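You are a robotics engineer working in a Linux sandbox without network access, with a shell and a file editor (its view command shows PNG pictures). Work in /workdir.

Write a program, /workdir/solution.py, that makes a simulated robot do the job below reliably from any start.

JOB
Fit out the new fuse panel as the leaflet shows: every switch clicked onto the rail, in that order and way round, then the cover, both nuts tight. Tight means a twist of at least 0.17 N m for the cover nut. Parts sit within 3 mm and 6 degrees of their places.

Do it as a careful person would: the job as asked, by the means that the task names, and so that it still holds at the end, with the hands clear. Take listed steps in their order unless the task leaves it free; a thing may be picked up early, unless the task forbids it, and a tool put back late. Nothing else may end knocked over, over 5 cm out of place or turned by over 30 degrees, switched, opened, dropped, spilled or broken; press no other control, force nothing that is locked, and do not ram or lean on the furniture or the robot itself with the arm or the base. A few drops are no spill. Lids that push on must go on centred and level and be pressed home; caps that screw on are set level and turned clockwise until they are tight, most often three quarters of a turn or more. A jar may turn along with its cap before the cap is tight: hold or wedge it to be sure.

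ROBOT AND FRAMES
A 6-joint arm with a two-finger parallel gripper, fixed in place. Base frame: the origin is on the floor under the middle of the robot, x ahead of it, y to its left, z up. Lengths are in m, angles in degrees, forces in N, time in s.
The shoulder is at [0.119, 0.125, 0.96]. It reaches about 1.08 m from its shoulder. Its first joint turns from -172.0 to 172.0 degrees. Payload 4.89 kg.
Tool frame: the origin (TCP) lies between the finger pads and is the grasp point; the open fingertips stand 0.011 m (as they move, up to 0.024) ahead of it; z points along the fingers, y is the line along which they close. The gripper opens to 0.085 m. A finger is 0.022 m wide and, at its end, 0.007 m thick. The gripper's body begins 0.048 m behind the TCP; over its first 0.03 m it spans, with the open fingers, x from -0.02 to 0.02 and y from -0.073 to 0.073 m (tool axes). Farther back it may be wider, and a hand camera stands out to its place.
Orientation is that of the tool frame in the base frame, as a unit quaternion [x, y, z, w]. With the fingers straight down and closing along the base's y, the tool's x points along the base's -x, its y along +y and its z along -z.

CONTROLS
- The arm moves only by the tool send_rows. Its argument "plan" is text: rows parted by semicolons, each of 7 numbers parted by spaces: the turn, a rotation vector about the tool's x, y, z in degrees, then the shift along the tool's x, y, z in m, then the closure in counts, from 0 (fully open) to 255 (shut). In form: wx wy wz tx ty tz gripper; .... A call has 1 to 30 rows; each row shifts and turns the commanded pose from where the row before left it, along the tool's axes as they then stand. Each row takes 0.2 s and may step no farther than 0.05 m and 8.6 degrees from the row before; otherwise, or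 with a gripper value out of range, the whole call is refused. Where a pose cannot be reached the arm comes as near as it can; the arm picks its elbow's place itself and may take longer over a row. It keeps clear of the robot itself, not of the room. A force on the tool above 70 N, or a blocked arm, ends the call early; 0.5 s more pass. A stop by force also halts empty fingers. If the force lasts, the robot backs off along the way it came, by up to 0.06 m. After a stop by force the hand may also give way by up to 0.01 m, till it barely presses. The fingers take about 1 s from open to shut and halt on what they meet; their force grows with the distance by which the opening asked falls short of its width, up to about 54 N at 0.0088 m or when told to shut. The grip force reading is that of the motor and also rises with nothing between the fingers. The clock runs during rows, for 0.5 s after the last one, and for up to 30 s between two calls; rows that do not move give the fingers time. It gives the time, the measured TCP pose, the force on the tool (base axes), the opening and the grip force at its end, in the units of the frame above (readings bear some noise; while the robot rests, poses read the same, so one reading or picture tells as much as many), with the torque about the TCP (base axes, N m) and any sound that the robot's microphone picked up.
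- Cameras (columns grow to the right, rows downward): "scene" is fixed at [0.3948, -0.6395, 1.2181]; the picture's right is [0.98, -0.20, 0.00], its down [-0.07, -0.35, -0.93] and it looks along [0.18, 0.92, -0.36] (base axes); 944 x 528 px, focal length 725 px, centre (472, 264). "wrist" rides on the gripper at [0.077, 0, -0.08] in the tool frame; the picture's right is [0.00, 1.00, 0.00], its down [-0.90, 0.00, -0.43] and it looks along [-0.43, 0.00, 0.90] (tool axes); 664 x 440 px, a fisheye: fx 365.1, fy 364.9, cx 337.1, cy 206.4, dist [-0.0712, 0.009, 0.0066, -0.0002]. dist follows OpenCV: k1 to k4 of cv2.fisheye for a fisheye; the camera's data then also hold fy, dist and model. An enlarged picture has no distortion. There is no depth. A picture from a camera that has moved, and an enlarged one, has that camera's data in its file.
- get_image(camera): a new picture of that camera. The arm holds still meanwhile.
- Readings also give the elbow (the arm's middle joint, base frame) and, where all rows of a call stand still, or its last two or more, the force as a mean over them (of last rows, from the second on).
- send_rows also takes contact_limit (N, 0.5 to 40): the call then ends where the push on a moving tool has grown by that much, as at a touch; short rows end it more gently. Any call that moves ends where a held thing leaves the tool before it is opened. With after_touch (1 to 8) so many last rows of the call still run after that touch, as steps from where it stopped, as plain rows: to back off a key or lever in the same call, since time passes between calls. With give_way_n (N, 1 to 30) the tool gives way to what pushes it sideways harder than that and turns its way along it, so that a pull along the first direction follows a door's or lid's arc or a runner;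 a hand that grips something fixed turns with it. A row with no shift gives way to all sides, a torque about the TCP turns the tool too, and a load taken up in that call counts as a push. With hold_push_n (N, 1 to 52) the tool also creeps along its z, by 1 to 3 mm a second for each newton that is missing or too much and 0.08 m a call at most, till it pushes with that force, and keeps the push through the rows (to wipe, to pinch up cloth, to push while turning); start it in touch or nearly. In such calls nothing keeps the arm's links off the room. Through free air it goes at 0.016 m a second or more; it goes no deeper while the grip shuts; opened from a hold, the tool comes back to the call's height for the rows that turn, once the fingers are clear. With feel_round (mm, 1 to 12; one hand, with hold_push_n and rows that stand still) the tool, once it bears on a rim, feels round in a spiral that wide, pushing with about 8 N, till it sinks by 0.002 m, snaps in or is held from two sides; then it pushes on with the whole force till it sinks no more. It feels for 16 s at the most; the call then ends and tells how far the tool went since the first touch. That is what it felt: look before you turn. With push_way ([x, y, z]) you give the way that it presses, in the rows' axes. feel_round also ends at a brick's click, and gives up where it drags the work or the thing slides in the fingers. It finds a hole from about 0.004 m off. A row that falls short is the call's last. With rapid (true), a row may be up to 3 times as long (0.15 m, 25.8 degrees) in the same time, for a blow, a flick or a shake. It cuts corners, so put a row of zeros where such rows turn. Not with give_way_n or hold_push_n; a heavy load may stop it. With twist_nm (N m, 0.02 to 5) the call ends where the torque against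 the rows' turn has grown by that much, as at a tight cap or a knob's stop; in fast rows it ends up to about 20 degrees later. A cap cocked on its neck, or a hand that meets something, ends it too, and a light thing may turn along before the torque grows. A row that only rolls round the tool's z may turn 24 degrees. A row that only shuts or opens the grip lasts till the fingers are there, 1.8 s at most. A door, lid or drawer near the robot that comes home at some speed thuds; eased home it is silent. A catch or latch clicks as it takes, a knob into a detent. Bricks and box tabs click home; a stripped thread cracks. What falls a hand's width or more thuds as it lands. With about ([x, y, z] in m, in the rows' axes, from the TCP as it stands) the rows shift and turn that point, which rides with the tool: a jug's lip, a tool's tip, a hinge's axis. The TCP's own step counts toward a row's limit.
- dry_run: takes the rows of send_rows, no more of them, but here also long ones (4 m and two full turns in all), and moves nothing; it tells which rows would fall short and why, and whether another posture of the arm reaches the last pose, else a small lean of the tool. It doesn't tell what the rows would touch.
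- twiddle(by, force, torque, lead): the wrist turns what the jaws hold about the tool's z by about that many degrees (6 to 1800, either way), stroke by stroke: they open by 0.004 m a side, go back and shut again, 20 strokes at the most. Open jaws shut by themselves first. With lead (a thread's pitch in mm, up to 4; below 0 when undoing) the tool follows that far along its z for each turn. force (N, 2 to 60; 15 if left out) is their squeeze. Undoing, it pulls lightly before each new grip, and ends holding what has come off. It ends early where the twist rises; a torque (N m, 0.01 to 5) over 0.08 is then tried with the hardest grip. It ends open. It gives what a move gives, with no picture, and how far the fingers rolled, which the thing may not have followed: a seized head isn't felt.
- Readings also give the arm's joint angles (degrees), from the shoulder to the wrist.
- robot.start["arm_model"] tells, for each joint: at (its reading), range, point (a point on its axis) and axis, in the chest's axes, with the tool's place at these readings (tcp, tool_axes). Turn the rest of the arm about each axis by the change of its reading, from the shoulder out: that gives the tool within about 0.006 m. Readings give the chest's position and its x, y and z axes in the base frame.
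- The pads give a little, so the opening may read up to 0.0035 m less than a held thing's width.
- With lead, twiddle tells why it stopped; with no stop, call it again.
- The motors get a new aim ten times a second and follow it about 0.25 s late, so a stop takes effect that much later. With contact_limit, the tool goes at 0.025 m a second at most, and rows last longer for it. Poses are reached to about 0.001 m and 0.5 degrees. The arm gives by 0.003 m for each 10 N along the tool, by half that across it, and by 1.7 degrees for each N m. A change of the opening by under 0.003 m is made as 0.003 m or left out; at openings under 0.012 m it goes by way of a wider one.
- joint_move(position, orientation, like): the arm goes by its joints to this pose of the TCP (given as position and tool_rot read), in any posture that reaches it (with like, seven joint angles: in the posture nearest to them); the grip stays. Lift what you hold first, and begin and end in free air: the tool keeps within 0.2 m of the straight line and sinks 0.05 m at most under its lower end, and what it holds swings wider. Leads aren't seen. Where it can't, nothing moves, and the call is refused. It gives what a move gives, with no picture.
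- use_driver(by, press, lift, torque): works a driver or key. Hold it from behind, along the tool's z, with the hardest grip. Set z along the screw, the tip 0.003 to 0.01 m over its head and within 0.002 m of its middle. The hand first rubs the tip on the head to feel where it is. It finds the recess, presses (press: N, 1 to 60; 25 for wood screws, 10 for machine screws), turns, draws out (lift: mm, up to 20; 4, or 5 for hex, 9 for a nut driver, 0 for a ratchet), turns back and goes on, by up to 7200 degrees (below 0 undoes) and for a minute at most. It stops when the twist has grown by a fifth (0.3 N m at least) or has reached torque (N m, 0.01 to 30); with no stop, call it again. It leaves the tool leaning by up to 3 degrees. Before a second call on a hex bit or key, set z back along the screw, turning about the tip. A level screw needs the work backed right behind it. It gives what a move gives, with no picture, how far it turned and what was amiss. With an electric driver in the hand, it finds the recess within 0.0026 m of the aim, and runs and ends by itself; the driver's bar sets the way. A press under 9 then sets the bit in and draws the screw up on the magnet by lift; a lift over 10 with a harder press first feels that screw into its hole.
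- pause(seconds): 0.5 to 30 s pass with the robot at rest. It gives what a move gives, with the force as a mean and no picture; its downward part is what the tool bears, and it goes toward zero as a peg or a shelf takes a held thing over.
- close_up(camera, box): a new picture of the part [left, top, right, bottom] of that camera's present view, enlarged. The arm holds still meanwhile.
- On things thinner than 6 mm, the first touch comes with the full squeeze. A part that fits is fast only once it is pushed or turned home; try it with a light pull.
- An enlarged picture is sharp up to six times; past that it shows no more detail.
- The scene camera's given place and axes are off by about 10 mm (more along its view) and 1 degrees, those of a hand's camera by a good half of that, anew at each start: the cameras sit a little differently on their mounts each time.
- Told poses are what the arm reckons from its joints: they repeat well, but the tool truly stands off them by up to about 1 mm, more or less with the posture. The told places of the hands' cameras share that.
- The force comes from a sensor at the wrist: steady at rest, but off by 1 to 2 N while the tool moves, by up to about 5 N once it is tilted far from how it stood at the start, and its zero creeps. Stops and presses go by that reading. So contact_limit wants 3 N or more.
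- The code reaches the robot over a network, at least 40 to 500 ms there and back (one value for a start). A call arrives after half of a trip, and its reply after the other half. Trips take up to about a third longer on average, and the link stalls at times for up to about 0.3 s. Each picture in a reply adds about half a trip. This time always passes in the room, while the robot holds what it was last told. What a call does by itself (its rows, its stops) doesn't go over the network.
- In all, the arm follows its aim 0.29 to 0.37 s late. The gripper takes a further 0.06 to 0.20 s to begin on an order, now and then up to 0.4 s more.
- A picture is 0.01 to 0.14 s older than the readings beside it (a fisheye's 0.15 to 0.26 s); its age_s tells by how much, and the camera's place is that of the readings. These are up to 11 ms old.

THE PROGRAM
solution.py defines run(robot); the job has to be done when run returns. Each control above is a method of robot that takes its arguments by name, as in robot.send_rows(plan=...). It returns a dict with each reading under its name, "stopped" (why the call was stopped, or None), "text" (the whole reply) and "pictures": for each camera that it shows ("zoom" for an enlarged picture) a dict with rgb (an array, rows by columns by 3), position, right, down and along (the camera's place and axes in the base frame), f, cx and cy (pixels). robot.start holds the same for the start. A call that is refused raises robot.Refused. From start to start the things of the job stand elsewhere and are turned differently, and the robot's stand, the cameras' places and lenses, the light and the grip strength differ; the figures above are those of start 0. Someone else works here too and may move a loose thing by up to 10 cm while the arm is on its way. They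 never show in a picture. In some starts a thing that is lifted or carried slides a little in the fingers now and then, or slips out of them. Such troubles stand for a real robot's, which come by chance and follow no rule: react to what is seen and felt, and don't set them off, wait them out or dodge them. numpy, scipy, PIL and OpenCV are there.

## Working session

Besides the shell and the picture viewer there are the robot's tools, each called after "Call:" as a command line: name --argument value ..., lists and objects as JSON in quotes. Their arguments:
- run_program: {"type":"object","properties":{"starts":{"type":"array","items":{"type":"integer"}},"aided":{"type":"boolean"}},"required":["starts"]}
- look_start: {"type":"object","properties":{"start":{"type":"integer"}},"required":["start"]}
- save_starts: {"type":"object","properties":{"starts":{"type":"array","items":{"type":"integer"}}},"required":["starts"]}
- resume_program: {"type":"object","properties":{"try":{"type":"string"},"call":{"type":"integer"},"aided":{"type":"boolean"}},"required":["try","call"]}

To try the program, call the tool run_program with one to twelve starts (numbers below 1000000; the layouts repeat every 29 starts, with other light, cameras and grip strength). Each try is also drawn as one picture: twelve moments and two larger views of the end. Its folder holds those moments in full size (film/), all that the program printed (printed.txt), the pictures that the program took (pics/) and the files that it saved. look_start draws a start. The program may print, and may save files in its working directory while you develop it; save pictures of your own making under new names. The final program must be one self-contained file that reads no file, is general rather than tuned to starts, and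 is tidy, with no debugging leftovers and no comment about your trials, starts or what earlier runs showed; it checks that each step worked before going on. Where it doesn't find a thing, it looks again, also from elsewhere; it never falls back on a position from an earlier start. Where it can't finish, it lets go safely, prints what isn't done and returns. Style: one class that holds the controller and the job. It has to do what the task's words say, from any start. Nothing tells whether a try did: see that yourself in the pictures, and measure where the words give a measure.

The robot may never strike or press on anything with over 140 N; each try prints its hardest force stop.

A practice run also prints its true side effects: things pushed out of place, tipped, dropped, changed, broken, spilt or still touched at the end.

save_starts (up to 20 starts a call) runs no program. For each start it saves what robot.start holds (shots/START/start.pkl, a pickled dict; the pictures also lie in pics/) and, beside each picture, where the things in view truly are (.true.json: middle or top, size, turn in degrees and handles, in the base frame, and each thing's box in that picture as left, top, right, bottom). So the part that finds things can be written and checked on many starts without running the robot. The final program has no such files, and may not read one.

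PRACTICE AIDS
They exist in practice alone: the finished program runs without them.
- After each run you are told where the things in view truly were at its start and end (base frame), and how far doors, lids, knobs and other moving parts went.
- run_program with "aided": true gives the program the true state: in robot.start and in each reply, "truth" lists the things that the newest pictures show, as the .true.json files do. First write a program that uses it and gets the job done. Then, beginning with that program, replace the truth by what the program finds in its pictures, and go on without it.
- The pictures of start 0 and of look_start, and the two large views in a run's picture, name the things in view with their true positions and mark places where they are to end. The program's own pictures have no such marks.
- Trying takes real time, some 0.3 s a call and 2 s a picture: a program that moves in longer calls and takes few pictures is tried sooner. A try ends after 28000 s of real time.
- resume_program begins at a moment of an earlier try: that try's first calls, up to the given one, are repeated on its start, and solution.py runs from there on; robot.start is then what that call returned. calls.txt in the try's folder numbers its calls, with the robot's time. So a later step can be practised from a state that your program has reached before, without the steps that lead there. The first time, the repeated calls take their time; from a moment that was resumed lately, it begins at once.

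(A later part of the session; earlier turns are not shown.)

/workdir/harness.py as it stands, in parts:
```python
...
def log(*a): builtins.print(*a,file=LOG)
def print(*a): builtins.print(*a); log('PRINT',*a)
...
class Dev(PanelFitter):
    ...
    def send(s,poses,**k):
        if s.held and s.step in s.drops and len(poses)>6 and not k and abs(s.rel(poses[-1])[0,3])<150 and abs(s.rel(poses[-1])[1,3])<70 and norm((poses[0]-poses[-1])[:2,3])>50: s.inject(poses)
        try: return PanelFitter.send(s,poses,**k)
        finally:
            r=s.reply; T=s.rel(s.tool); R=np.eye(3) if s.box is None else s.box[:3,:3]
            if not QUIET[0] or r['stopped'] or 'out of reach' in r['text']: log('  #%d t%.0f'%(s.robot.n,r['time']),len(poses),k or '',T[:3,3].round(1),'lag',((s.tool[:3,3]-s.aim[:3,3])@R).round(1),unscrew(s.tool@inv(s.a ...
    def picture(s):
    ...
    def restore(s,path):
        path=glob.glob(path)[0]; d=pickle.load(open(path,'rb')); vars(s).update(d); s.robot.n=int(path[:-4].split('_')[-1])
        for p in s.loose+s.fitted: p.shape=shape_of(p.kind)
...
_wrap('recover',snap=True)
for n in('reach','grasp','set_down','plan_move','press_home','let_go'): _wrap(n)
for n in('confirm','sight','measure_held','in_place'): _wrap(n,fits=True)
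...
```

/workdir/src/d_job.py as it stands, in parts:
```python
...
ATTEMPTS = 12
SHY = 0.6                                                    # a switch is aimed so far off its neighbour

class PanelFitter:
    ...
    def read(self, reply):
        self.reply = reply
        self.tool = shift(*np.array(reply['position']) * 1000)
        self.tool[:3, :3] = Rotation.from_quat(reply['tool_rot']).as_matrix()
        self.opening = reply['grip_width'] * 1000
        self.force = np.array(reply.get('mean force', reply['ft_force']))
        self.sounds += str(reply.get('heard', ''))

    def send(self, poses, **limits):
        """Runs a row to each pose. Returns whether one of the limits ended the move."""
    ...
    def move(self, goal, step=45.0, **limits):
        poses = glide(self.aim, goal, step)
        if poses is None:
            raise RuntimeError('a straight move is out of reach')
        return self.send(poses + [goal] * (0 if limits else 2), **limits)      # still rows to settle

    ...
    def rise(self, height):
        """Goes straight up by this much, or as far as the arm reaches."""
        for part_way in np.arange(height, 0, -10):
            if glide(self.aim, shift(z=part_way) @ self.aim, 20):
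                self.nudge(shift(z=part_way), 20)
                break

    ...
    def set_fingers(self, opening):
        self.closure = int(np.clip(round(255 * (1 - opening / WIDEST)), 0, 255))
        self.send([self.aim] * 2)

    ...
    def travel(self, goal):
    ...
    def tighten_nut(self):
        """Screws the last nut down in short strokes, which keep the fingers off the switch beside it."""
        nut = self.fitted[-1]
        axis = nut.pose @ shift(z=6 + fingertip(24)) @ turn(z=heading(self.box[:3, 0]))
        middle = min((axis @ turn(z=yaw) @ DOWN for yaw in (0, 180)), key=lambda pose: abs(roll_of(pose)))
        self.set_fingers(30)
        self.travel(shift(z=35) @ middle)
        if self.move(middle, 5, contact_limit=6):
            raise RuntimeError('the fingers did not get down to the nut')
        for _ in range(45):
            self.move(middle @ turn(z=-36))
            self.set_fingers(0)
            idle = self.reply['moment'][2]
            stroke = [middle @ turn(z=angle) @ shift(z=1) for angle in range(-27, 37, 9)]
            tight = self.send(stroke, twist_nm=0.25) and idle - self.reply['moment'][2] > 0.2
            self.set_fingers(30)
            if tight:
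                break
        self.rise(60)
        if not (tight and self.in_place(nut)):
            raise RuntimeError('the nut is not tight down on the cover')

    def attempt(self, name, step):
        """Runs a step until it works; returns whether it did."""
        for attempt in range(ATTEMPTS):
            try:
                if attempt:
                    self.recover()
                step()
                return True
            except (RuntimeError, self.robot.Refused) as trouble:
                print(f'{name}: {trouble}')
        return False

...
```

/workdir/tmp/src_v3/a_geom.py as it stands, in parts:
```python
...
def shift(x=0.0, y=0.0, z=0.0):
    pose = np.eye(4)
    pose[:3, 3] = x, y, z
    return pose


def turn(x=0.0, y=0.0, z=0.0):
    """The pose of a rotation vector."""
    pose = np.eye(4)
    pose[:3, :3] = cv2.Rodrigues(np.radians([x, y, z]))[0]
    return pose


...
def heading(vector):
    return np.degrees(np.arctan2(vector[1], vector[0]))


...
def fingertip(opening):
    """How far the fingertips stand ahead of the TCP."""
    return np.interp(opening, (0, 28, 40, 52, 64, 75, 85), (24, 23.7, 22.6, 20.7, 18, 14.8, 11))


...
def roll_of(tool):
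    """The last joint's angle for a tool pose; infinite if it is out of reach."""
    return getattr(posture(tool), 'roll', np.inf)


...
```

```bash
cd /workdir; grep -v "fit \|MEASURE\|CONFIRM\|inspect" runs/039_start66/log.txt | awk '/^SHY|^STEP|^HEARD|^sounds|^PRINT/{print;next} /^SIGHT/{on=1} /^LET_GO/{on=0} /^STEP.*secur/{on=1} on{print}' | cut -c1-170 | head -190
```

```text
STEP #249 switch 5
SHY 0.6
SIGHT #259
   slide [-0.33 -0.23  5.71 -0.38 -0.4  -0.13] True
  #261 t452 3  [ 16.    0.  172.6] lag [-0.5  0.5 -0.3] [0.14 0.02 0.14] F [-0.3 -0.3 -0.9] w44.8    
  #262 t455 7 {'contact_limit': 8} [ 15.8  -0.1 103.3] lag [-0.7  0.2 -0.6] [0.14 0.02 0.14] F [-0.5 -0.2 -0.9] w44.8    
SIGHT #262
   slide [ 0.13 -0.44  6.36 -0.44 -1.2  -0.36] True
  #264 t457 3  [ 14.7  -0.3 104.1] lag [ 0.1 -0.1 -0.4] [ 0.21 -0.05 -0.13] F [-0.5 -0.1 -0.9] w44.8    
  #265 t459 6 {'contact_limit': 7} [14.5 -0.1 95.4] lag [-0.1  0.1  0. ] [ 0.21 -0.05 -0.13] F [-0.3 -0.   0.4] w44.8  stopped in row 6: the force on the tool changed by 
PRESS_HOME #265 1
  #266 t461 5  [14.7  0.1 95.3] lag [0.2 0.4 4.9] [ 0.17  0.05 -0.12] F [-1.3 -1.7 11. ] w44.8    
  #267 t462 5  [14.8 -0.1 95.1] lag [0.4 0.3 9.7] [ 0.21 -0.05 -0.13] F [-1.3 -2.3 21.6] w44.8    
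HEARD 'snap' ['heard: snap']
  #268 t464 5  [14.5 -0.5 94.5] lag [ 0.2  0.1 14.1] [ 0.26 -0.16 -0.13] F [-5.1 -6.1 31.4] w44.8 snap   
  #269 t466 5  [14.3 -0.6 94.5] lag [-0.3 -0.3 -0.5] [ 0.3  -0.26 -0.13] F [-1.  -0.7 -1.6] w44.8    
STEP #272 switch 6
SHY 1.2
SIGHT #282
   slide [-0.34 -0.17  0.37 -0.23  0.57 -0.08] True
  #284 t487 3  [ 33.8  -0.4 167.8] lag [-0.7 -0.1  0.3] [ 0.01  0.1  -0.16] F [ 0.  -0.2 -0.8] w44.8    
  #285 t490 7 {'contact_limit': 8} [34.4 -0.1 98.3] lag [-0.   0.1 -0.2] [ 0.01  0.1  -0.16] F [-0.5 -0.4 -0.5] w44.8    
SIGHT #285
   slide [ 0.35 -0.1   1.11  0.01 -0.37 -0.02] True
  #287 t492 3  [33.5 -0.8 98.7] lag [-0.  -0.2 -0.3] [-0.15  0.19 -0.2 ] F [-0.5 -0.1 -0.8] w44.8    
  #288 t494 3  [33.3 -1.  99.1] lag [-0.3 -0.5 -0.1] [ 0.15 -0.04  0.18] F [-0.3 -0.3 -0.8] w44.8    
  #289 t495 3  [33.5 -0.8 98.5] lag [-0.2 -0.6 -0.6] [ 0.05  0.15 -0.04] F [-0.3 -0.3 -0.9] w44.8    
  #290 t497 6 {'contact_limit': 7} [33.8 -0.5 90. ] lag [ 0.  -0.2  2.4] [ 0.05  0.15 -0.04] F [-0.8 -1.1  4.4] w44.8    
PRESS_HOME #290 2
  #291 t498 5  [34.  -0.1 89.7] lag [0.4 0.3 7.1] [-0.14  0.31 -0.04] F [-2.2 -3.1 14.9] w44.8    
HEARD 'snap' ['heard: snap']
  #292 t500 5  [32.8 -0.5 88.7] lag [-0.7  0.  11.1] [-0.12 -0.05  0.11] F [-6.5 -3.5 24.3] w44.8 snap   
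  #293 t502 5  [32.8 -0.5 88.7] lag [-0.9 -0.3 -0.5] [-0.12 -0.05  0.11] F [-2.7  1.5  0.4] w44.8    
STEP #296 switch 7
SHY 1.8
SIGHT #306
   slide [-0.14  0.01  0.36 -0.25 -0.68  0.11] True
  #308 t522 3  [ 53.1  -1.  167.2] lag [-0.  -0.4 -0.2] [-0.03 -0.17 -0.21] F [-0.2 -0.5 -1. ] w44.8    
  #309 t526 7 {'contact_limit': 8} [53.  -0.5 97.8] lag [-0.1 -0.  -0.6] [-0.03 -0.17 -0.1 ] F [-0.3 -0.1 -0.7] w44.8    
SIGHT #309
   slide [-0.26 -0.03  0.15 -0.11 -0.99  0.05] True
  #311 t527 3  [51.6 -1.  97.5] lag [-0.1 -0.4 -0.8] [ 0.18  0.01 -0.01] F [-0.3 -0.3 -0.8] w44.8    
  #312 t529 3  [51.5 -1.  98.3] lag [-0.3 -0.6 -0.6] [ 0.29  0.02 -0.01] F [-0.2 -0.3 -0.9] w44.8    
  #313 t530 3  [51.5 -1.  98.3] lag [-0.4 -0.8 -0.6] [ 0.4   0.03 -0.02] F [-0.2 -0.3 -0.9] w44.8    
  #314 t531 3  [51.5 -1.  98. ] lag [-0.6 -1.  -0.9] [ 0.01  0.33 -0.17] F [-0.2 -0.5 -0.8] w44.8    
  #315 t533 6 {'contact_limit': 7} [51.8 -0.4 89.4] lag [-0.3 -0.5  0. ] [ 0.16  0.27 -0.17] F [-0.7  0.3  0.6] w44.8  stopped in row 6: the force on the tool changed by 
PRESS_HOME #315 3
  #316 t535 5  [51.9 -0.1 89.2] lag [-0.1 -0.2  4.8] [ 0.12  0.38 -0.02] F [-1.8 -1.4 10.8] w44.8    
  #317 t537 5  [51.7  0.1 89.1] lag [-0.2  0.1  9.7] [ 0.06  0.23 -0.02] F [-2.5 -1.7 21.5] w44.8    
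HEARD 'snap' ['heard: snap']
  #318 t539 5  [50.7 -0.5 88.1] lag [-1.  -0.3 13.7] [ 0.19 -0.09 -0.02] F [-7.  -5.1 31. ] w44.8 snap   
  #319 t540 5  [50.7 -0.5 88.1] lag [-1.4 -0.5 -0.5] [ 0.19 -0.09 -0.02] F [-3.8 -1.4  1.1] w44.8    
STEP #322 switch 8
SHY 2.4
SIGHT #332
   slide [ 0.36 -0.07  0.92 -0.38 -0.77 -0.37] True
  #334 t561 3  [ 71.8   0.1 168.1] lag [-0.2  0.6  0. ] [ 0.15 -0.01 -0.13] F [-0.1 -0.3 -0.8] w44.8    
  #335 t564 7 {'contact_limit': 8} [71.9  0.5 99.2] lag [-0.   0.8  0.1] [ 0.15 -0.01 -0.13] F [-0.2 -0.6 -0.8] w44.8    
SIGHT #335
   slide [ 0.64 -0.4   1.09 -0.5  -0.88 -0.41] True
  #337 t566 3  [71.9  0.4 98.4] lag [ 0.5  0.5 -0.8] [-0.19  0.19 -0.07] F [-0.4 -0.3 -0.7] w44.8    
  #338 t567 3  [71.4 -0.2 99.1] lag [ 0.2  0.3 -0.6] [-0.3   0.3  -0.11] F [-0.2 -0.4 -1. ] w44.8    
  #339 t569 6 {'contact_limit': 7} [70.9 -0.1 89.9] lag [-0.3  0.3  1.7] [-0.2   0.35 -0.11] F [-1.3 -0.8  4.1] w44.8    
PRESS_HOME #339 4
HEARD 'snap' ['heard: snap']
  #340 t571 5  [69.5 -0.4 89. ] lag [-1.5  0.   5.8] [-0.    0.18 -0.22] F [-6.2 -4.5 13.8] w44.8 snap   
  #341 t572 4  [69.5 -0.4 89. ] lag [-1.7 -0.  -0.5] [-0.    0.18 -0.22] F [-4.  -0.8 -0.8] w44.8    
STEP #344 switch 9
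SHY 0.6
SIGHT #354
   slide [-0.47 -0.05  4.25 -0.46  0.01 -0.05] True
  #356 t595 3  [ 88.5  -0.6 170.8] lag [-0.6 -0.1 -0.6] [ 0.08 -0.03 -0.08] F [-0.1 -0.4 -1. ] w44.8    
  #357 t599 7 {'contact_limit': 8} [ 88.8  -0.2 101.9] lag [-0.1  0.1 -0.5] [ 0.08 -0.03 -0.08] F [-0.4 -0.1 -0.5] w44.8    
SIGHT #357
   slide [ 0.35 -0.18  4.83 -0.54 -1.05 -0.22] True
  #359 t600 3  [ 87.7  -0.5 102.4] lag [ 0.1 -0.1 -0.4] [-0.31 -0.18  0.1 ] F [-0.5 -0.5 -1. ] w44.8    
  #360 t602 3  [ 87.9  -0.6 102.1] lag [ 0.4 -0.2 -1. ] [-0.16  0.1   0.16] F [-0.2 -0.5 -0.9] w44.8    
  #361 t603 3  [ 87.5  -0.2 102.7] lag [ 0.1  0.1 -0.8] [-0.21  0.07  0.12] F [ 1.4 -1.1 -1.6] w44.8    
  #362 t604 3  [ 87.5  -0.2 102.7] lag [-0.2  0.3 -0.8] [-0.21  0.07  0.12] F [ 1.7 -1.2 -1.5] w44.8    
  #363 t606 3  [ 87.6  -0.  102.3] lag [-0.4  0.6 -1.2] [-0.21  0.07  0.12] F [ 0.  -0.6 -0.8] w44.8    
  #364 t608 6 {'contact_limit': 7} [87.7  0.5 94.2] lag [-0.3  1.1  0. ] [-0.21  0.07  0.12] F [-0.1 -0.6  0.4] w44.8  stopped in row 6: the force on the tool changed by 
  #365 t612 18  [87.5 -0.3 94.2] lag [-0.5  0.3  0. ] [-0.21  0.07  0.12] F [ 0.1 -0.4  0. ] w44.8    
STEP #368 switch 10
SHY 0.6
SIGHT #378
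   slide [-1.2  -0.09  0.01 -0.19  0.43 -0.22] True
  #380 t634 3  [106.4  -0.1 167.1] lag [-0.1  0.5 -0.2] [-0.12 -0.08 -0.01] F [-0.3 -0.4 -0.9] w44.8    
  #381 t637 5 {'contact_limit': 8} [106.4   0.1 119.3] lag [-0.   0.5 -0.3] [-0.12 -0.08 -0.01] F [-0.1 -0.7 -0.8] w44.8    
SIGHT #381
   slide [-0.4  -0.25  0.6  -0.18 -0.43 -0.32] True
  #383 t639 3  [104.6  -0.6 120.3] lag [-0.2 -0.2  0.2] [-0.1  -0.08  0.08] F [-0.2 -0.4 -1.1] w44.8    
  #384 t643 17 {'contact_limit': 7} [104.7  -0.1  89.9] lag [-0.1  0.2  2.6] [-0.06 -0.18  0.08] F [-0.4 -0.8  3.3] w44.8    
PRESS_HOME #384 4
  #385 t645 5  [105.   -0.1  89.8] lag [0.3 0.3 7.5] [ 0.09 -0.25  0.08] F [-0.7 -0.8 13.9] w44.8    
HEARD 'snap' ['heard: snap']
  #386 t646 5  [104.6  -0.7  88.7] lag [-0.1 -0.2 11.4] [ 0.14 -0.35  0.19] F [-3.5 -4.6 23.3] w44.8 snap   
  #387 t648 5  [104.7  -0.8  88.7] lag [-0.1 -0.4 -0.5] [ 0.14 -0.35  0.08] F [-0.5 -1.  -2. ] w44.8    
STEP #390 securing
HEARD 'snap' ['heard: snap']
sounds 
```

```bash
cd /workdir; awk '/^STEP.*secur/{on=1} on{print}' runs/039_start66/log.txt | cut -c1-150 | sed -n '1,14p;95,125p'
```

```text
STEP #390 securing
  #391 t654 2  [105.    0.1 149.4] lag [-0.4  0.3  0.2] [-0.21 -0.12  0.08] F [-0.2 -0.5 -0.2] w0.0    
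  #392 t658 18  [-91.2   4.3 125. ] lag [-0.2 -0.7  0.5] [ 0.02 -0.26  0.07] F [-0.3 -0.3  0.2] w0.0    
  #393 t661 9 {'contact_limit': 6} [-91.1   4.6 111.4] lag [-0.  -0.3 -0. ] [ 0.02 -0.26  0.07] F [ 0.  -0.1  0.7] w0.0  stopped in row 9: the force o
PRESS_HOME #393 5
  #394 t662 5  [-91.1   4.6 111.4] lag [-0.  -0.3  5. ] [ 0.02 -0.26  0.07] F [-1.4 -2.9 11.8] w0.0    
  #395 t664 5  [-91.1   4.6 111.3] lag [ 0.1 -0.1  9.9] [ 0.12 -0.3   0.07] F [-2.8 -5.4 23.3] w0.0    
  #396 t666 5  [-90.9   4.6 111.3] lag [ 0.4  0.3 14.9] [0.26 0.02 0.07] F [-2.3 -5.3 33.9] w0.0    
  #397 t668 5  [-90.9   4.6 111.3] lag [ 0.6  0.8 19.9] [0.26 0.02 0.07] F [-3.7 -7.7 45.2] w0.0    
  #398 t669 4  [-91.    4.5 111.3] lag [ 0.8  1.3 22.6] [ 0.32 -0.13  0.07] F [-3.2 -6.7 51.4] w0.0    
  #399 t671 3  [-91.    4.5 111.2] lag [ 1.1  1.8 24. ] [ 0.32 -0.13  0.07] F [-3.2 -6.9 53.7] w0.0    
  #400 t672 3  [-91.1   4.5 111.2] lag [ 1.3  2.3 25.5] [ 0.42 -0.18  0.07] F [-2.3 -5.3 57.5] w0.0    
  #401 t674 8  [-92.    5.  111.2] lag [-1.   0.1 -0.5] [-0.02  0.26  0.07] F [ 0.2 -0.8  1.2] w0.0    
  #402 t676 4  [-91.9   5.  131. ] lag [-0.9  0.1 -0.7] [-0.02  0.26  0.07] F [-0.3 -0.5 -0.1] w0.0    
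  #476 t803 3  [ 63.5   4.7 111.1] lag [ 1.5  1.6 24.7] [ 0.25 -0.6   0.07] F [-5.4 -5.1 52.5] w0.0    
  #477 t804 3  [ 63.5   4.6 111.1] lag [ 1.9  2.  26.2] [ 0.42 -0.79  0.07] F [-4.6 -3.3 56.3] w0.0    
  #478 t807 8  [ 63.7   4.9 111.3] lag [-0.  -0.1 -0.3] [-0.04 -0.11  0.07] F [-0.4 -0.7  0.9] w0.0    
  #479 t808 4  [ 63.9   5.1 131.3] lag [ 0.3  0.2 -0.3] [-0.04 -0.11  0.07] F [-0.1 -0.3 -0.3] w0.0    
  #480 t810 4  [ 82.    5.4 124.1] lag [ 0.1  0.4 -0.4] [-0.04 -0.11  0.07] F [-0.3 -0.4 -0.1] w0.0    
  #481 t812 8 {'contact_limit': 6} [ 82.    5.6 112.4] lag [ 0.1  0.5 -0. ] [-0.04 -0.11 -0.04] F [-0.4 -0.7  1.3] w0.0  stopped in row 8: the force o
PRESS_HOME #481 5
  #482 t814 5  [ 82.5   5.6 112.2] lag [0.6 0.6 4.8] [ 0.02 -0.26 -0.04] F [-0.8 -0.6 10.6] w0.0    
HEARD 'snap' ['heard: snap']
  #483 t816 5  [ 82.3   5.2 111.1] lag [0.4 0.3 8.7] [ 0.12 -0.3  -0.04] F [-2.9 -2.1 19.2] w0.0 snap   
  #484 t817 4  [ 82.3   5.3 111.2] lag [ 0.4  0.2 -0.4] [-0.04 -0.11 -0.04] F [-0.4 -0.7  1. ] w0.0    
  #485 t819 4  [ 82.    5.4 131.7] lag [0.1 0.4 0.1] [-0.04 -0.11 -0.04] F [-0.4 -0.6 -0.3] w0.0    
  #486 t820 4  [100.2   4.9 124.2] lag [ 0.1 -0.1 -0.3] [-0.04 -0.11  0.07] F [-0.3 -0.3 -0. ] w0.0    
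  #487 t823 8 {'contact_limit': 6} [100.4   5.2 111.3] lag [ 0.3  0.2 -0. ] [-0.04 -0.11 -0.04] F [-0.3 -0.6  0.6] w0.0  stopped in row 8: the force o
PRESS_HOME #487 6
  #488 t824 5  [100.4   5.2 111.2] lag [0.3 0.3 4.9] [ 0.06 -0.15 -0.04] F [-2.1 -2.5 10.7] w0.0    
  #489 t826 5  [100.4   5.2 111.2] lag [0.4 0.5 9.9] [ 0.06 -0.15 -0.04] F [-3.9 -4.4 21.3] w0.0    
  #490 t828 5  [100.3   5.3 111.2] lag [ 0.7  0.9 14.9] [ 0.08 -0.41 -0.04] F [-3.8 -3.3 31.2] w0.0    
  #491 t830 5  [100.3   5.3 111.1] lag [ 1.   1.2 19.8] [ 0.04 -0.51 -0.04] F [-5.5 -5.3 41.7] w0.0    
  #492 t831 4  [100.2   5.2 111.1] lag [ 1.4  1.5 23.4] [ 0.25 -0.6   0.07] F [-5.3 -4.1 49.5] w0.0    
  #493 t832 3  [100.2   5.2 111.1] lag [ 1.8  1.8 25. ] [ 0.25 -0.6   0.07] F [-5.6 -4.4 51.6] w0.0    
  #494 t834 3  [100.1   5.2 111.1] lag [ 2.2  2.1 26.5] [ 0.42 -0.79  0.07] F [-4.7 -2.6 55.3] w0.0    
  #495 t835 3  [100.1   5.2 111.1] lag [ 2.5  2.4 28. ] [ 0.27 -0.85  0.07] F [-3.4 -4.3 57.3] w0.0    
  #496 t837 8  [100.4   5.3 111.3] lag [ 0.3  0.3 -0.3] [-0.09 -0.21 -0.04] F [-0.1 -0.3  1. ] w0.0    
  #497 t839 4  [ 99.9   4.9 131.4] lag [-0.2 -0.  -0.2] [-0.04 -0.11 -0.04] F [-0.3 -0.5 -0.1] w0.0    
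sounds 
```

```bash
cd /workdir; sed -i 's/^SHY = 0.6 /SHY = 0.8 /' src/d_job.py; cat > tmp/t_tight.py <<'E'
import sys,glob,re,numpy as np
np.set_printoptions(precision=2,suppress=True,linewidth=200)
def vecs(l): return [np.array(v.split(),float) for v in re.findall(r'\[([-\d. e+]*)\]',l)]
for d in sorted(glob.glob('/workdir/runs/*')):
    n=int(d.split('/')[-1].split('_')[0])
    if not int(sys.argv[1])<=n<=int(sys.argv[-1]): continue
    T=open(d+'/log.txt').read(); out=d.split('/')[-1]
    for part in T.split('STEP #')[1:]:
        L=part.split('\n')
        if 'tightening' in L[0]:
            S=[l for l in L if "'twist_nm': 0.25" in l]; M=[float(l.rsplit('M',1)[1]) for l in S]
            out+=' | %d strokes z%.1f M %s %s'%(len(S),vecs(S[-1])[0][2],M[-3:],''.join('s' if 'stopped' in l else '.' for l in S[-4:]))
        if 'the cover' in L[0]:
            S=[l for l in L if "'contact_limit': 6" in l]; out+=' cover %d %s F%s'%(len(S)-1,vecs(S[-1])[0],vecs(S[-1])[3])
    print(out)
E
python3 tmp/t_tight.py 35 38; awk '/^STEP.*tightening the right/{on=1} on{print}' runs/038_start64/log.txt | tail -22 | cut -c1-190
```

```text
035_start19 cover 1 [-0.4 46.7 94.2] F[ 0.3 -0.7  3.1] | 26 strokes z98.6 M [0.02, 0.03, -0.27] ...s | 27 strokes z98.5 M [0.03, -0.1, -0.37] ..ss
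035_start20
035_start21 cover 1 [-0.  46.5 99.7] F[-1.3 -0.8 -0.5] | 26 strokes z98.3 M [0.01, 0.01, -0.28] ...s | 26 strokes z97.6 M [-0.01, 0.01, -0.25] ...s
035_start22 cover 1 [ 0.1 46.2 95.5] F[1.2 0.5 1.3] | 26 strokes z98.1 M [0.02, 0.03, -0.3] ...s | 27 strokes z98.5 M [0.03, -0.13, -0.5] ..ss
035_start23 cover 1 [ 0.2 45.9 96. ] F[-1.3 -0.6  1. ] | 26 strokes z98.1 M [0.03, 0.04, -0.24] ...s | 26 strokes z98.6 M [0.03, 0.04, -0.28] ...s
035_start24 cover 1 [ 0.3 46.6 95.1] F[-0.5 -0.6  3. ] | 26 strokes z98.6 M [0.03, 0.03, -0.24] ...s | 26 strokes z97.6 M [0.05, 0.04, -0.22] ...s
035_start25
035_start26 cover 1 [ 0.4 46.2 94.8] F[-1.3  0.3  4.2] | 26 strokes z98.7 M [0.04, 0.05, -0.2] ...s | 27 strokes z98.2 M [0.05, 0.21, -0.19] ...s
036_start26
037_start20 cover 1 [-0.3 47.1 95.4] F[-0.4 -0.4  3.4] | 26 strokes z98.5 M [0.02, 0.02, -0.26] ...s | 26 strokes z98.7 M [0.03, 0.03, -0.36] ...s
037_start25 cover 1 [-0.6 46.  95.9] F[-0.8 -1.2  4.6] | 26 strokes z98.2 M [-0.02, -0.01, -0.27] ...s | 26 strokes z97.9 M [-0.01, 0.0, -0.3] ...s
037_start27 cover 1 [-0.5 46.5 95.9] F[ 0.1 -0.6  1.8] | 26 strokes z98.3 M [0.02, 0.01, -0.24] ...s | 26 strokes z98.9 M [0.04, 0.04, -0.25] ...s
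037_start28 cover 1 [ 0.6 46.4 94.7] F[-0.5 -0.5  0.4] | 26 strokes z98.6 M [-0.01, -0.02, -0.42] ...s | 26 strokes z98.2 M [-0.01, -0.04, -0.3] ...s
037_start58 cover 1 [ 1.  46.7 95.4] F[0.8 0.8 2.6] | 26 strokes z98.6 M [-0.02, -0.01, -0.26] ...s | 26 strokes z98.1 M [0.0, 0.01, -0.31] ...s
037_start60 cover 1 [-0.3 46.8 95.7] F[ 0.2 -0.6  1.6] | 26 strokes z98.2 M [0.0, 0.02, -0.26] ...s | 27 strokes z98.9 M [-0.04, -0.24, -0.28] ..ss
038_start61 cover 1 [ 0.6 46.2 95.7] F[ 0.8 -0.6  3.7] | 26 strokes z98.5 M [-0.03, -0.02, -0.44] ...s | 27 strokes z98.7 M [-0.02, -0.22, -0.38] ..ss
038_start62 cover 1 [ 0.1 44.6 96. ] F[0.1 1.3 1.9] | 26 strokes z98.5 M [0.01, 0.02, -0.32] ...s | 26 strokes z98.5 M [0.02, 0.01, -0.26] ...s
038_start63 cover 1 [ 0.7 46.7 95.4] F[ 0.6 -1.5  3.1] | 26 strokes z98.3 M [0.0, 0.0, -0.32] ...s | 27 strokes z98.7 M [0.01, -0.23, -0.29] ..ss
038_start64 cover 1 [ 0.8 46.8 95.8] F[ 1.4 -1.7  1.3] | 27 strokes z97.9 M [-0.04, -0.21, -0.46] ..ss | 26 strokes z98.6 M [-0.01, -0.02, -0.3] ...s
038_start65 cover 1 [ 0.2 46.8 95.3] F[1.2 0.9 1.9] | 26 strokes z98.1 M [0.03, 0.04, -0.36] ...s | 26 strokes z97.9 M [0.03, 0.02, -0.22] ...s
038_start66 cover 1 [-0.1 45.4 96.2] F[-0.1 -0.5  1.8] | 26 strokes z97.6 M [0.02, 0.0, -0.33] ...s | 26 strokes z98.8 M [0.02, 0.05, -0.26] ...s
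  #572 t1044 2  [135.3   0.4  98.8] lag [-0.2  0.1  0.1] [0.09 0.07 0.08] F [ 0.2 -0.7  0.1] w23.9    
  #573 t1047 8 {'twist_nm': 0.25} [135.3  -0.3  98.6] lag [-0.2 -0.6  0.9] [0.11 0.01 0.11] F [ 0.1 -1.1  2.1] w23.9    M-0.01
  #574 t1048 2  [135.6   0.2  97.9] lag [ 0.2 -0.1  0.2] [0.11 0.01 0.11] F [ 0.6 -1.4  0.4] w29.7    
  #575 t1051 12  [135.8   0.1  98.8] lag [ 0.4 -0.2  0.1] [0.09 0.07 0.31] F [ 0.8 -0.8 -0. ] w29.7    
  #576 t1053 2  [135.5   0.4  98.8] lag [0.1 0.1 0.1] [0.17 0.15 0.31] F [ 0.6 -0.4 -0. ] w23.2    
  #577 t1055 8 {'twist_nm': 0.25} [135.5  -0.   98.6] lag [ 0.1 -0.4  0.9] [-0.01  0.11 -0.05] F [-1.3 -4.2  3.2] w23.2    M-0.01
  #578 t1057 2  [135.5  -0.   98.6] lag [ 0.1 -0.4  0.9] [ 0.11  0.12 -0.21] F [ 0.4 -0.5  0.2] w29.9    
  #579 t1060 12  [135.8   0.5  98.8] lag [0.3 0.1 0.1] [-0.07  0.09 -0.15] F [ 0.2 -0.9 -0.1] w30.4    
  #580 t1062 2  [135.8   0.6  98.9] lag [0.3 0.3 0.2] [-0.07  0.09 -0.15] F [-0.1 -0.7  0. ] w23.9    
  #581 t1064 8 {'twist_nm': 0.25} [135.7  -0.2  98.7] lag [ 0.3 -0.5  1. ] [0.11 0.01 0.11] F [ 0.  -1.1  2.3] w23.9    M-0.02
  #582 t1065 2  [136.    0.7  97.7] lag [0.5 0.4 0. ] [0.11 0.01 0.11] F [ 0.3 -0.7  0.5] w29.7    
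  #583 t1068 12  [135.9   0.5  98.7] lag [0.5 0.1 0. ] [0.01 0.16 0.2 ] F [ 0.8 -1.  -0. ] w29.7    
  #584 t1070 2  [135.9   0.6  98.8] lag [0.5 0.3 0.1] [0.01 0.16 0.2 ] F [ 0.5 -0.6  0.1] w23.7    
  #585 t1072 8 {'twist_nm': 0.25} [135.9  -0.4  98.6] lag [0. 0. 0.] [ 0. -0. -0.] F [ 0.9 -0.4  0.1] w23.2  stopped in row 8: the torque grew by the amount as  M-0.30
  #586 t1074 2  [135.9  -0.4  98.7] lag [0.  0.  0.1] [ 0.   -0.    0.98] F [ 1.2 -0.5  0.1] w30.4    
  #587 t1076 6  [135.9  -0.1 158.6] lag [-0.   0.3  0. ] [ 0.   -0.    0.98] F [ 0.8 -0.2 -0.6] w30.4    
IN_PLACE #587 nut
      fit nut sup 0.84 n 68 [-0.21  0.43 -0.01  0.45  0.04 -0.  ]
   in place True
STEP #588 withdrawing
  #589 t1078 8  [135.8  -0.2 260. ] lag [-0.1  0.2 -0. ] [ 0.   -0.    0.98] F [ 0.1 -1.  -0.7] w30.4    
PRINT The panel is fitted out.
```

```bash
cd /workdir; awk '/^STEP.*tightening the right/{on=1} on{print}' runs/035_start26/log.txt | tail -19 | cut -c1-190; awk '/^STEP.*tightening the right/{on=1} on{print}' runs/035_start22/log.txt | tail -15 | cut -c1-190;  awk '/^STEP.*tightening the right/{on=1} on{print}' runs/037_start60/log.txt | tail -15 | cut -c1-190
```

```text
  #877 t1715 12  [134.6  -0.7  98.8] lag [-0.1 -0.1  0.2] [ 0.16 -0.01 -0.19] F [-1.2  0.9 -0.1] w29.6    
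  #878 t1716 2  [134.9  -1.   98.9] lag [ 0.2 -0.3  0.3] [ 0.07 -0.09 -0.19] F [-0.7 -0.1 -0. ] w23.1    
  #879 t1719 8 {'twist_nm': 0.25} [134.9  -0.5  98.7] lag [0.2 0.1 1.1] [-0.11 -0.12 -0.25] F [-1.3  0.3  2.5] w23.1    M0.05
  #880 t1721 2  [134.9  -0.3  97.6] lag [ 0.2  0.3 -0. ] [-0.11 -0.12  0.23] F [-1.4  0.4  1.2] w29.9    
  #881 t1724 12  [134.8  -0.2  98.4] lag [ 0.1  0.4 -0.2] [ 0.16 -0.01  0.04] F [-1.4  0.4  0. ] w29.9    
  #882 t1726 2  [135.1  -0.6  98.5] lag [ 0.4  0.  -0.1] [ 0.07 -0.09 -0.07] F [-0.6 -0.8  0.3] w24.1    
  #883 t1728 8 {'twist_nm': 0.25} [135.1  -0.3  98.3] lag [0.4 0.3 0.7] [ 0.01 -0.11  0.07] F [-0.9  0.5  2.9] w23.5    M0.21
  #884 t1730 2  [134.9  -0.4  97.4] lag [ 0.2  0.2 -0.2] [ 0.01 -0.11 -0.  ] F [-1.3  0.9  1.2] w30.3    
  #885 t1733 12  [134.6  -0.5  98.2] lag [-0.1  0.2 -0.4] [ 0.24 -0.1  -0.19] F [-1.7  0.5  0.1] w30.3    
  #886 t1735 2  [134.9  -0.8  98.2] lag [ 0.2 -0.2 -0.4] [ 0.15 -0.17 -0.07] F [-1.  -0.6  0.2] w23.5    
  #887 t1736 8 {'twist_nm': 0.25} [134.7  -0.8  98.2] lag [0. 0. 0.] [-0.  0. -0.] F [-1.6  0.1  0.3] w23.1  stopped in row 3: the torque grew by the amount as  M-0.19
  #888 t1738 2  [134.8  -0.7  98.2] lag [0.1 0.1 0. ] [-0.   -0.    0.92] F [-1.6  0.1 -0.1] w29.9    
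  #889 t1740 6  [135.   -0.5 158.5] lag [0.3 0.3 0.3] [-0.   -0.    0.92] F [-1.7  0.6  0.1] w29.9    
IN_PLACE #889 nut
      fit nut sup 0.63 n 70 [ 0.33  0.1   0.64 -0.04 -0.05  0.  ]
   in place True
STEP #890 withdrawing
  #891 t1743 8  [134.6  -0.8 260.8] lag [-0.1  0.   0.8] [-0.   -0.    0.92] F [-1.5  0.4 -0.2] w29.9    
PRINT The panel is fitted out.
  #788 t1878 12  [135.1  -1.   98.7] lag [-0.2  0.1  0.1] [ 0.25  0.06 -0.2 ] F [0.9 0.5 0. ] w30.4    
  #789 t1880 2  [134.9  -0.6  98.8] lag [-0.4  0.5  0.2] [ 0.25  0.06 -0.2 ] F [0.1 2.3 0. ] w23.5    
  #790 t1883 8 {'twist_nm': 0.25} [135.    0.4  98.5] lag [0. 0. 0.] [-0.  0.  0.] F [1.6 0.6 0.4] w23.5  stopped in row 8: the torque grew by the amount as  M-0.13
  #791 t1885 2  [134.7   0.6  98.4] lag [-0.3  0.1 -0.1] [ 0.   -0.    0.51] F [1.1 0.4 0.3] w29.9    
  #792 t1888 11  [135.3  -1.3  98.5] lag [-0.1 -0.1 -0.1] [-0.07  0.09  0.72] F [ 0.7  0.5 -0.3] w29.9    
  #793 t1890 2  [134.9  -0.6  98.6] lag [-0.4  0.5 -0. ] [0.09 0.07 0.83] F [-0.3  2.   0.1] w23.2    
  #794 t1892 8 {'twist_nm': 0.25} [135.1  -0.4  98.5] lag [0. 0. 0.] [ 0.  0. -0.] F [0.1 1.9 0. ] w23.2  stopped in row 3: the torque grew by the amount as  M-0.50
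  #795 t1894 2  [135.1  -0.5  98.4] lag [-0.1 -0.1 -0.1] [-0.09 -0.07  1.26] F [ 0.7  0.3 -0.2] w29.9    
  #796 t1896 6  [134.8  -0.6 158.8] lag [-0.4 -0.2  0.3] [-0.09 -0.07  1.26] F [ 0.9  0.3 -0.4] w29.9    
IN_PLACE #796 nut
      fit nut sup 0.67 n 70 [ 0.99  0.87  0.18  0.01 -0.12 -0.  ]
   in place True
STEP #797 withdrawing
  #798 t1899 8  [134.6  -0.6 260.2] lag [-0.5 -0.2  0.2] [-0.09 -0.07  1.26] F [ 0.5  0.5 -0.3] w29.9    
PRINT The panel is fitted out.
  #964 t1977 12  [135.4   0.2  98. ] lag [ 0.3 -0.5 -0.6] [-0.09 -0.07 -0.06] F [-0.4 -0.4  0.4] w30.4    
  #965 t1978 2  [135.1   0.6  98.1] lag [ 0.1 -0.1 -0.5] [ 0.    0.   -0.06] F [-1.3  0.7  0.5] w23.2    
  #966 t1981 8 {'twist_nm': 0.25} [135.4   0.2  97.9] lag [0. 0. 0.] [-0.  0.  0.] F [0.5 0.6 0.3] w23.2  stopped in row 7: the torque grew by the amount as  M-0.24
  #967 t1982 2  [135.4   0.2  97.9] lag [0. 0. 0.] [-0.11 -0.03  0.67] F [-0.2 -0.6  0.2] w30.1    
  #968 t1985 9  [135.    1.4  98.9] lag [-0.1  0.6  0.3] [ 0.07 -0.09  0.39] F [-0.4 -0.8  0.2] w30.1    
  #969 t1987 2  [135.3   1.1  99. ] lag [0.2 0.3 0.4] [-0.01 -0.16  0.39] F [ 0.3 -2.   0.5] w23.6    
  #970 t1988 8 {'twist_nm': 0.25} [135.1   0.9  98.9] lag [0. 0. 0.] [0. 0. 0.] F [-0.4 -0.9  0.3] w23.2  stopped in row 3: the torque grew by the amount as  M-0.28
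  #971 t1990 2  [135.2   1.   98.9] lag [0.1 0.1 0. ] [-0.    0.    0.58] F [-0.4 -0.6  0.2] w30.1    
  #972 t1992 6  [135.1   0.6 158.9] lag [-0.1 -0.4  0. ] [-0.    0.    0.58] F [-0.3 -0.5  0.3] w30.1    
IN_PLACE #972 nut
      fit nut sup 0.62 n 68 [-0.92  0.15  1.25  0.1   0.03  0.  ]
   in place True
STEP #973 withdrawing
  #974 t1994 8  [134.9   0.3 259.9] lag [-0.2 -0.6 -0.1] [-0.    0.    0.58] F [-0.4 -0.5  0.2] w30.1    
PRINT The panel is fitted out.
```

```bash
cd /workdir; cat > solution.py <<'E'
exec(open('/workdir/harness.py').read())
def run(robot):
    s=Dev(robot); s.restore('/workdir/runs/038_start64/state_withdrawing_588.pkl')
    nut=s.fitted[-1]
    axis = nut.pose @ shift(z=6 + fingertip(24)) @ turn(z=heading(s.box[:3, 0]))
    middle = min((axis @ turn(z=yaw) @ DOWN for yaw in (0, 180)), key=lambda pose: abs(roll_of(pose)))
    s.travel(shift(z=35)@middle); s.move(middle,5)
    M=lambda:round(s.reply['moment'][2],2)
    for start,span in ((-36,12),(-30,16),(-24,20),(-18,24),(-36,30),(-30,40)):
        s.move(middle@turn(z=start)); z=M(); s.set_fingers(0); out=[z,M()]
        for a in range(2,span+1,2):
            s.move(middle@turn(z=start+a)); out.append(M())
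        s.set_fingers(30); log('TW',start,out,s.sounds[-10:])
    s.rise(60)
E
```

```text
(no output)
```

Call:
resume_program --try "runs/038_start64" --call 588

```text
start 64: the program ran to its end; ended at 1207 s after 92 calls; force stops 0; side effects: none; picture: runs/040_start64/film.png
truly, at the start (base frame, m): fuse panel cover middle [0.474, 0.218, 0.749], turned -50.0 degrees; main switch middle [0.753, 0.2, 0.779], turned -41.0 degrees; earth trip switch middle [0.265, 0.691, 0.758], turned -48.0 degrees; grey breaker middle [0.328, 0.554, 0.779], turned -44.0 degrees; grey breaker middle [0.872, 0.104, 0.779], turned -16.0 degrees; blue breaker middle [0.613, 0.086, 0.779], turned -41.0 degrees; blue breaker middle [0.393, 0.632, 0.779], turned -13.0 degrees; orange breaker middle [0.671, 0.064, 0.779], turned -60.0 degrees; green breaker middle [0.353, 0.491, 0.779], turned -73.0 degrees; yellow breaker middle [0.262, 0.366, 0.779], turned -58.0 degrees; green breaker middle [0.846, 0.163, 0.779], turned -51.0 degrees; cover nut middle [0.264, 0.475, 0.747], turned 86.0 degrees; cover nut middle [0.771, 0.082, 0.747], turned -103.0 degrees
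truly, at the end (base frame, m): fuse panel cover middle [0.581, 0.368, 0.815], turned -45.0 degrees; main switch middle [0.515, 0.432, 0.796], turned -45.0 degrees; earth trip switch middle [0.541, 0.406, 0.796], turned -45.0 degrees; grey breaker middle [0.561, 0.387, 0.796], turned -45.0 degrees; grey breaker middle [0.573, 0.374, 0.796], turned -45.0 degrees; blue breaker middle [0.586, 0.361, 0.796], turned -45.0 degrees; blue breaker middle [0.599, 0.348, 0.796], turned -45.0 degrees; orange breaker middle [0.612, 0.336, 0.796], turned -45.0 degrees; green breaker middle [0.625, 0.323, 0.796], turned -45.0 degrees; yellow breaker middle [0.638, 0.31, 0.796], turned -45.0 degrees; green breaker middle [0.651, 0.297, 0.796], turned -45.0 degrees; cover nut middle [0.484, 0.463, 0.816], turned -36.0 degrees; cover nut middle [0.675, 0.272, 0.816], turned 84.0 degrees; fuse panel leaflet middle [0.822, 0.458, 0.873], turned -52.0 degrees
```

```bash
cd /workdir; grep "^TW\|crack" runs/040_start64/log.txt | cut -c1-260
```

```text
TW -36 [-0.03, 0.05, 0.16, 0.26, 0.23, 0.25, 0.34, 0.25] snap
TW -30 [-0.02, -0.05, 0.38, 0.28, 0.33, 0.2, 0.25, 0.17, 0.11, 0.08] snap
TW -24 [-0.03, 0.02, 0.17, 0.14, 0.21, 0.17, 0.15, 0.09, 0.08, 0.09, 0.16, 0.1] snap
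TW -18 [-0.05, 0.03, 0.15, 0.19, 0.05, 0.06, -0.06, 0.12, 0.14, 0.18, 0.3, 0.26, 0.34, 0.28] snap
TW -36 [-0.04, -0.17, 0.1, 0.19, 0.24, 0.34, 0.37, 0.26, 0.19, 0.22, 0.32, 0.27, 0.25, 0.08, 0.1, 0.17, 0.03] snap
TW -30 [-0.04, 0.01, 0.23, 0.27, 0.23, 0.25, 0.33, 0.36, 0.28, 0.29, 0.19, 0.22, 0.16, 0.17, 0.04, 0.07, 0.01, -0.02, 0.17, 0.22, 0.34, 0.28] snap
```

```bash
cd /workdir; python3 - <<'E'
p='src/d_job.py'; s=open(p).read()
def rep(a,b):
    global s
    assert s.count(a)==1,(s.count(a),a); s=s.replace(a,b)
rep("SHY = 0.8 ","TIGHT = 0.24                                                 # N m; the job asks for at least 0.17\nSHY = 0.8 ")
rep('''        for _ in range(45):
            self.move(middle @ turn(z=-36))
            self.set_fingers(0)
            idle = self.reply['moment'][2]
            stroke = [middle @ turn(z=angle) @ shift(z=1) for angle in range(-27, 37, 9)]
            tight = self.send(stroke, twist_nm=0.25) and idle - self.reply['moment'][2] > 0.2
            self.set_fingers(30)
''','''        stroke = [middle @ turn(z=angle) @ shift(z=1) for angle in range(-27, 37, 9)]
        seated = tight = False
        for _ in range(45):
            self.move(middle @ turn(z=-36))
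            idle = self.reply['moment'][2]
            self.set_fingers(0)
            if seated:
                seated = tight = self.turn_tight(idle)
            else:
                seated = self.send(stroke, twist_nm=TIGHT)
            self.set_fingers(30)
''')
rep('''    def attempt(self, name, step):''','''    def turn_tight(self, idle):
        """Turns on in small steps; returns whether the twist at rest came to be tight."""
        for _ in range(20):
            self.move(self.aim @ turn(z=3))
            if self.reply['moment'][2] - idle > TIGHT:
                return True
        return False

    def attempt(self, name, step):''')
open(p,'w').write(s)
p='harness.py'; s=open(p).read()
rep("""'M%.2f'%r['moment'][2] if 'twist_nm' in k else '')""","""'M%.2f'%r['moment'][2] if 'tighten' in str(s.step) or 'twist_nm' in k else '')""")
rep("'press_home','let_go')","'press_home','let_go','turn_tight')")
open(p,'w').write(s)
E
printf "exec(open('/workdir/harness.py').read())\ndef run(robot): Dev(robot).run()\n" > solution.py; grep -n "def tighten_nut" -A42 src/d_job.py
```

```text
722:    def tighten_nut(self):
723-        """Screws the last nut down in short strokes, which keep the fingers off the switch beside it."""
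724-        nut = self.fitted[-1]
725-        axis = nut.pose @ shift(z=6 + fingertip(24)) @ turn(z=heading(self.box[:3, 0]))
726-        middle = min((axis @ turn(z=yaw) @ DOWN for yaw in (0, 180)), key=lambda pose: abs(roll_of(pose)))
727-        self.set_fingers(30)
728-        self.travel(shift(z=35) @ middle)
729-        if self.move(middle, 5, contact_limit=6):
730-            raise RuntimeError('the fingers did not get down to the nut')
731-        stroke = [middle @ turn(z=angle) @ shift(z=1) for angle in range(-27, 37, 9)]
732-        seated = tight = False
733-        for _ in range(45):
734-            self.move(middle @ turn(z=-36))
735-            idle = self.reply['moment'][2]
736-            self.set_fingers(0)
737-            if seated:
738-                seated = tight = self.turn_tight(idle)
739-            else:
740-                seated = self.send(stroke, twist_nm=TIGHT)
741-            self.set_fingers(30)
742-            if tight:
743-                break
744-        self.rise(60)
745-        if not (tight and self.in_place(nut)):
746-            raise RuntimeError('the nut is not tight down on the cover')
747-
748-    def turn_tight(self, idle):
749-        """Turns on in small steps; returns whether the twist at rest came to be tight."""
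750-        for _ in range(20):
751-            self.move(self.aim @ turn(z=3))
752-            if self.reply['moment'][2] - idle > TIGHT:
753-                return True
754-        return False
755-
756-    def attempt(self, name, step):
757-        """Runs a step until it works; returns whether it did."""
758-        for attempt in range(ATTEMPTS):
759-            try:
760-                if attempt:
761-                    self.recover()
762-                step()
763-                return True
764-            except (RuntimeError, self.robot.Refused) as trouble:
```

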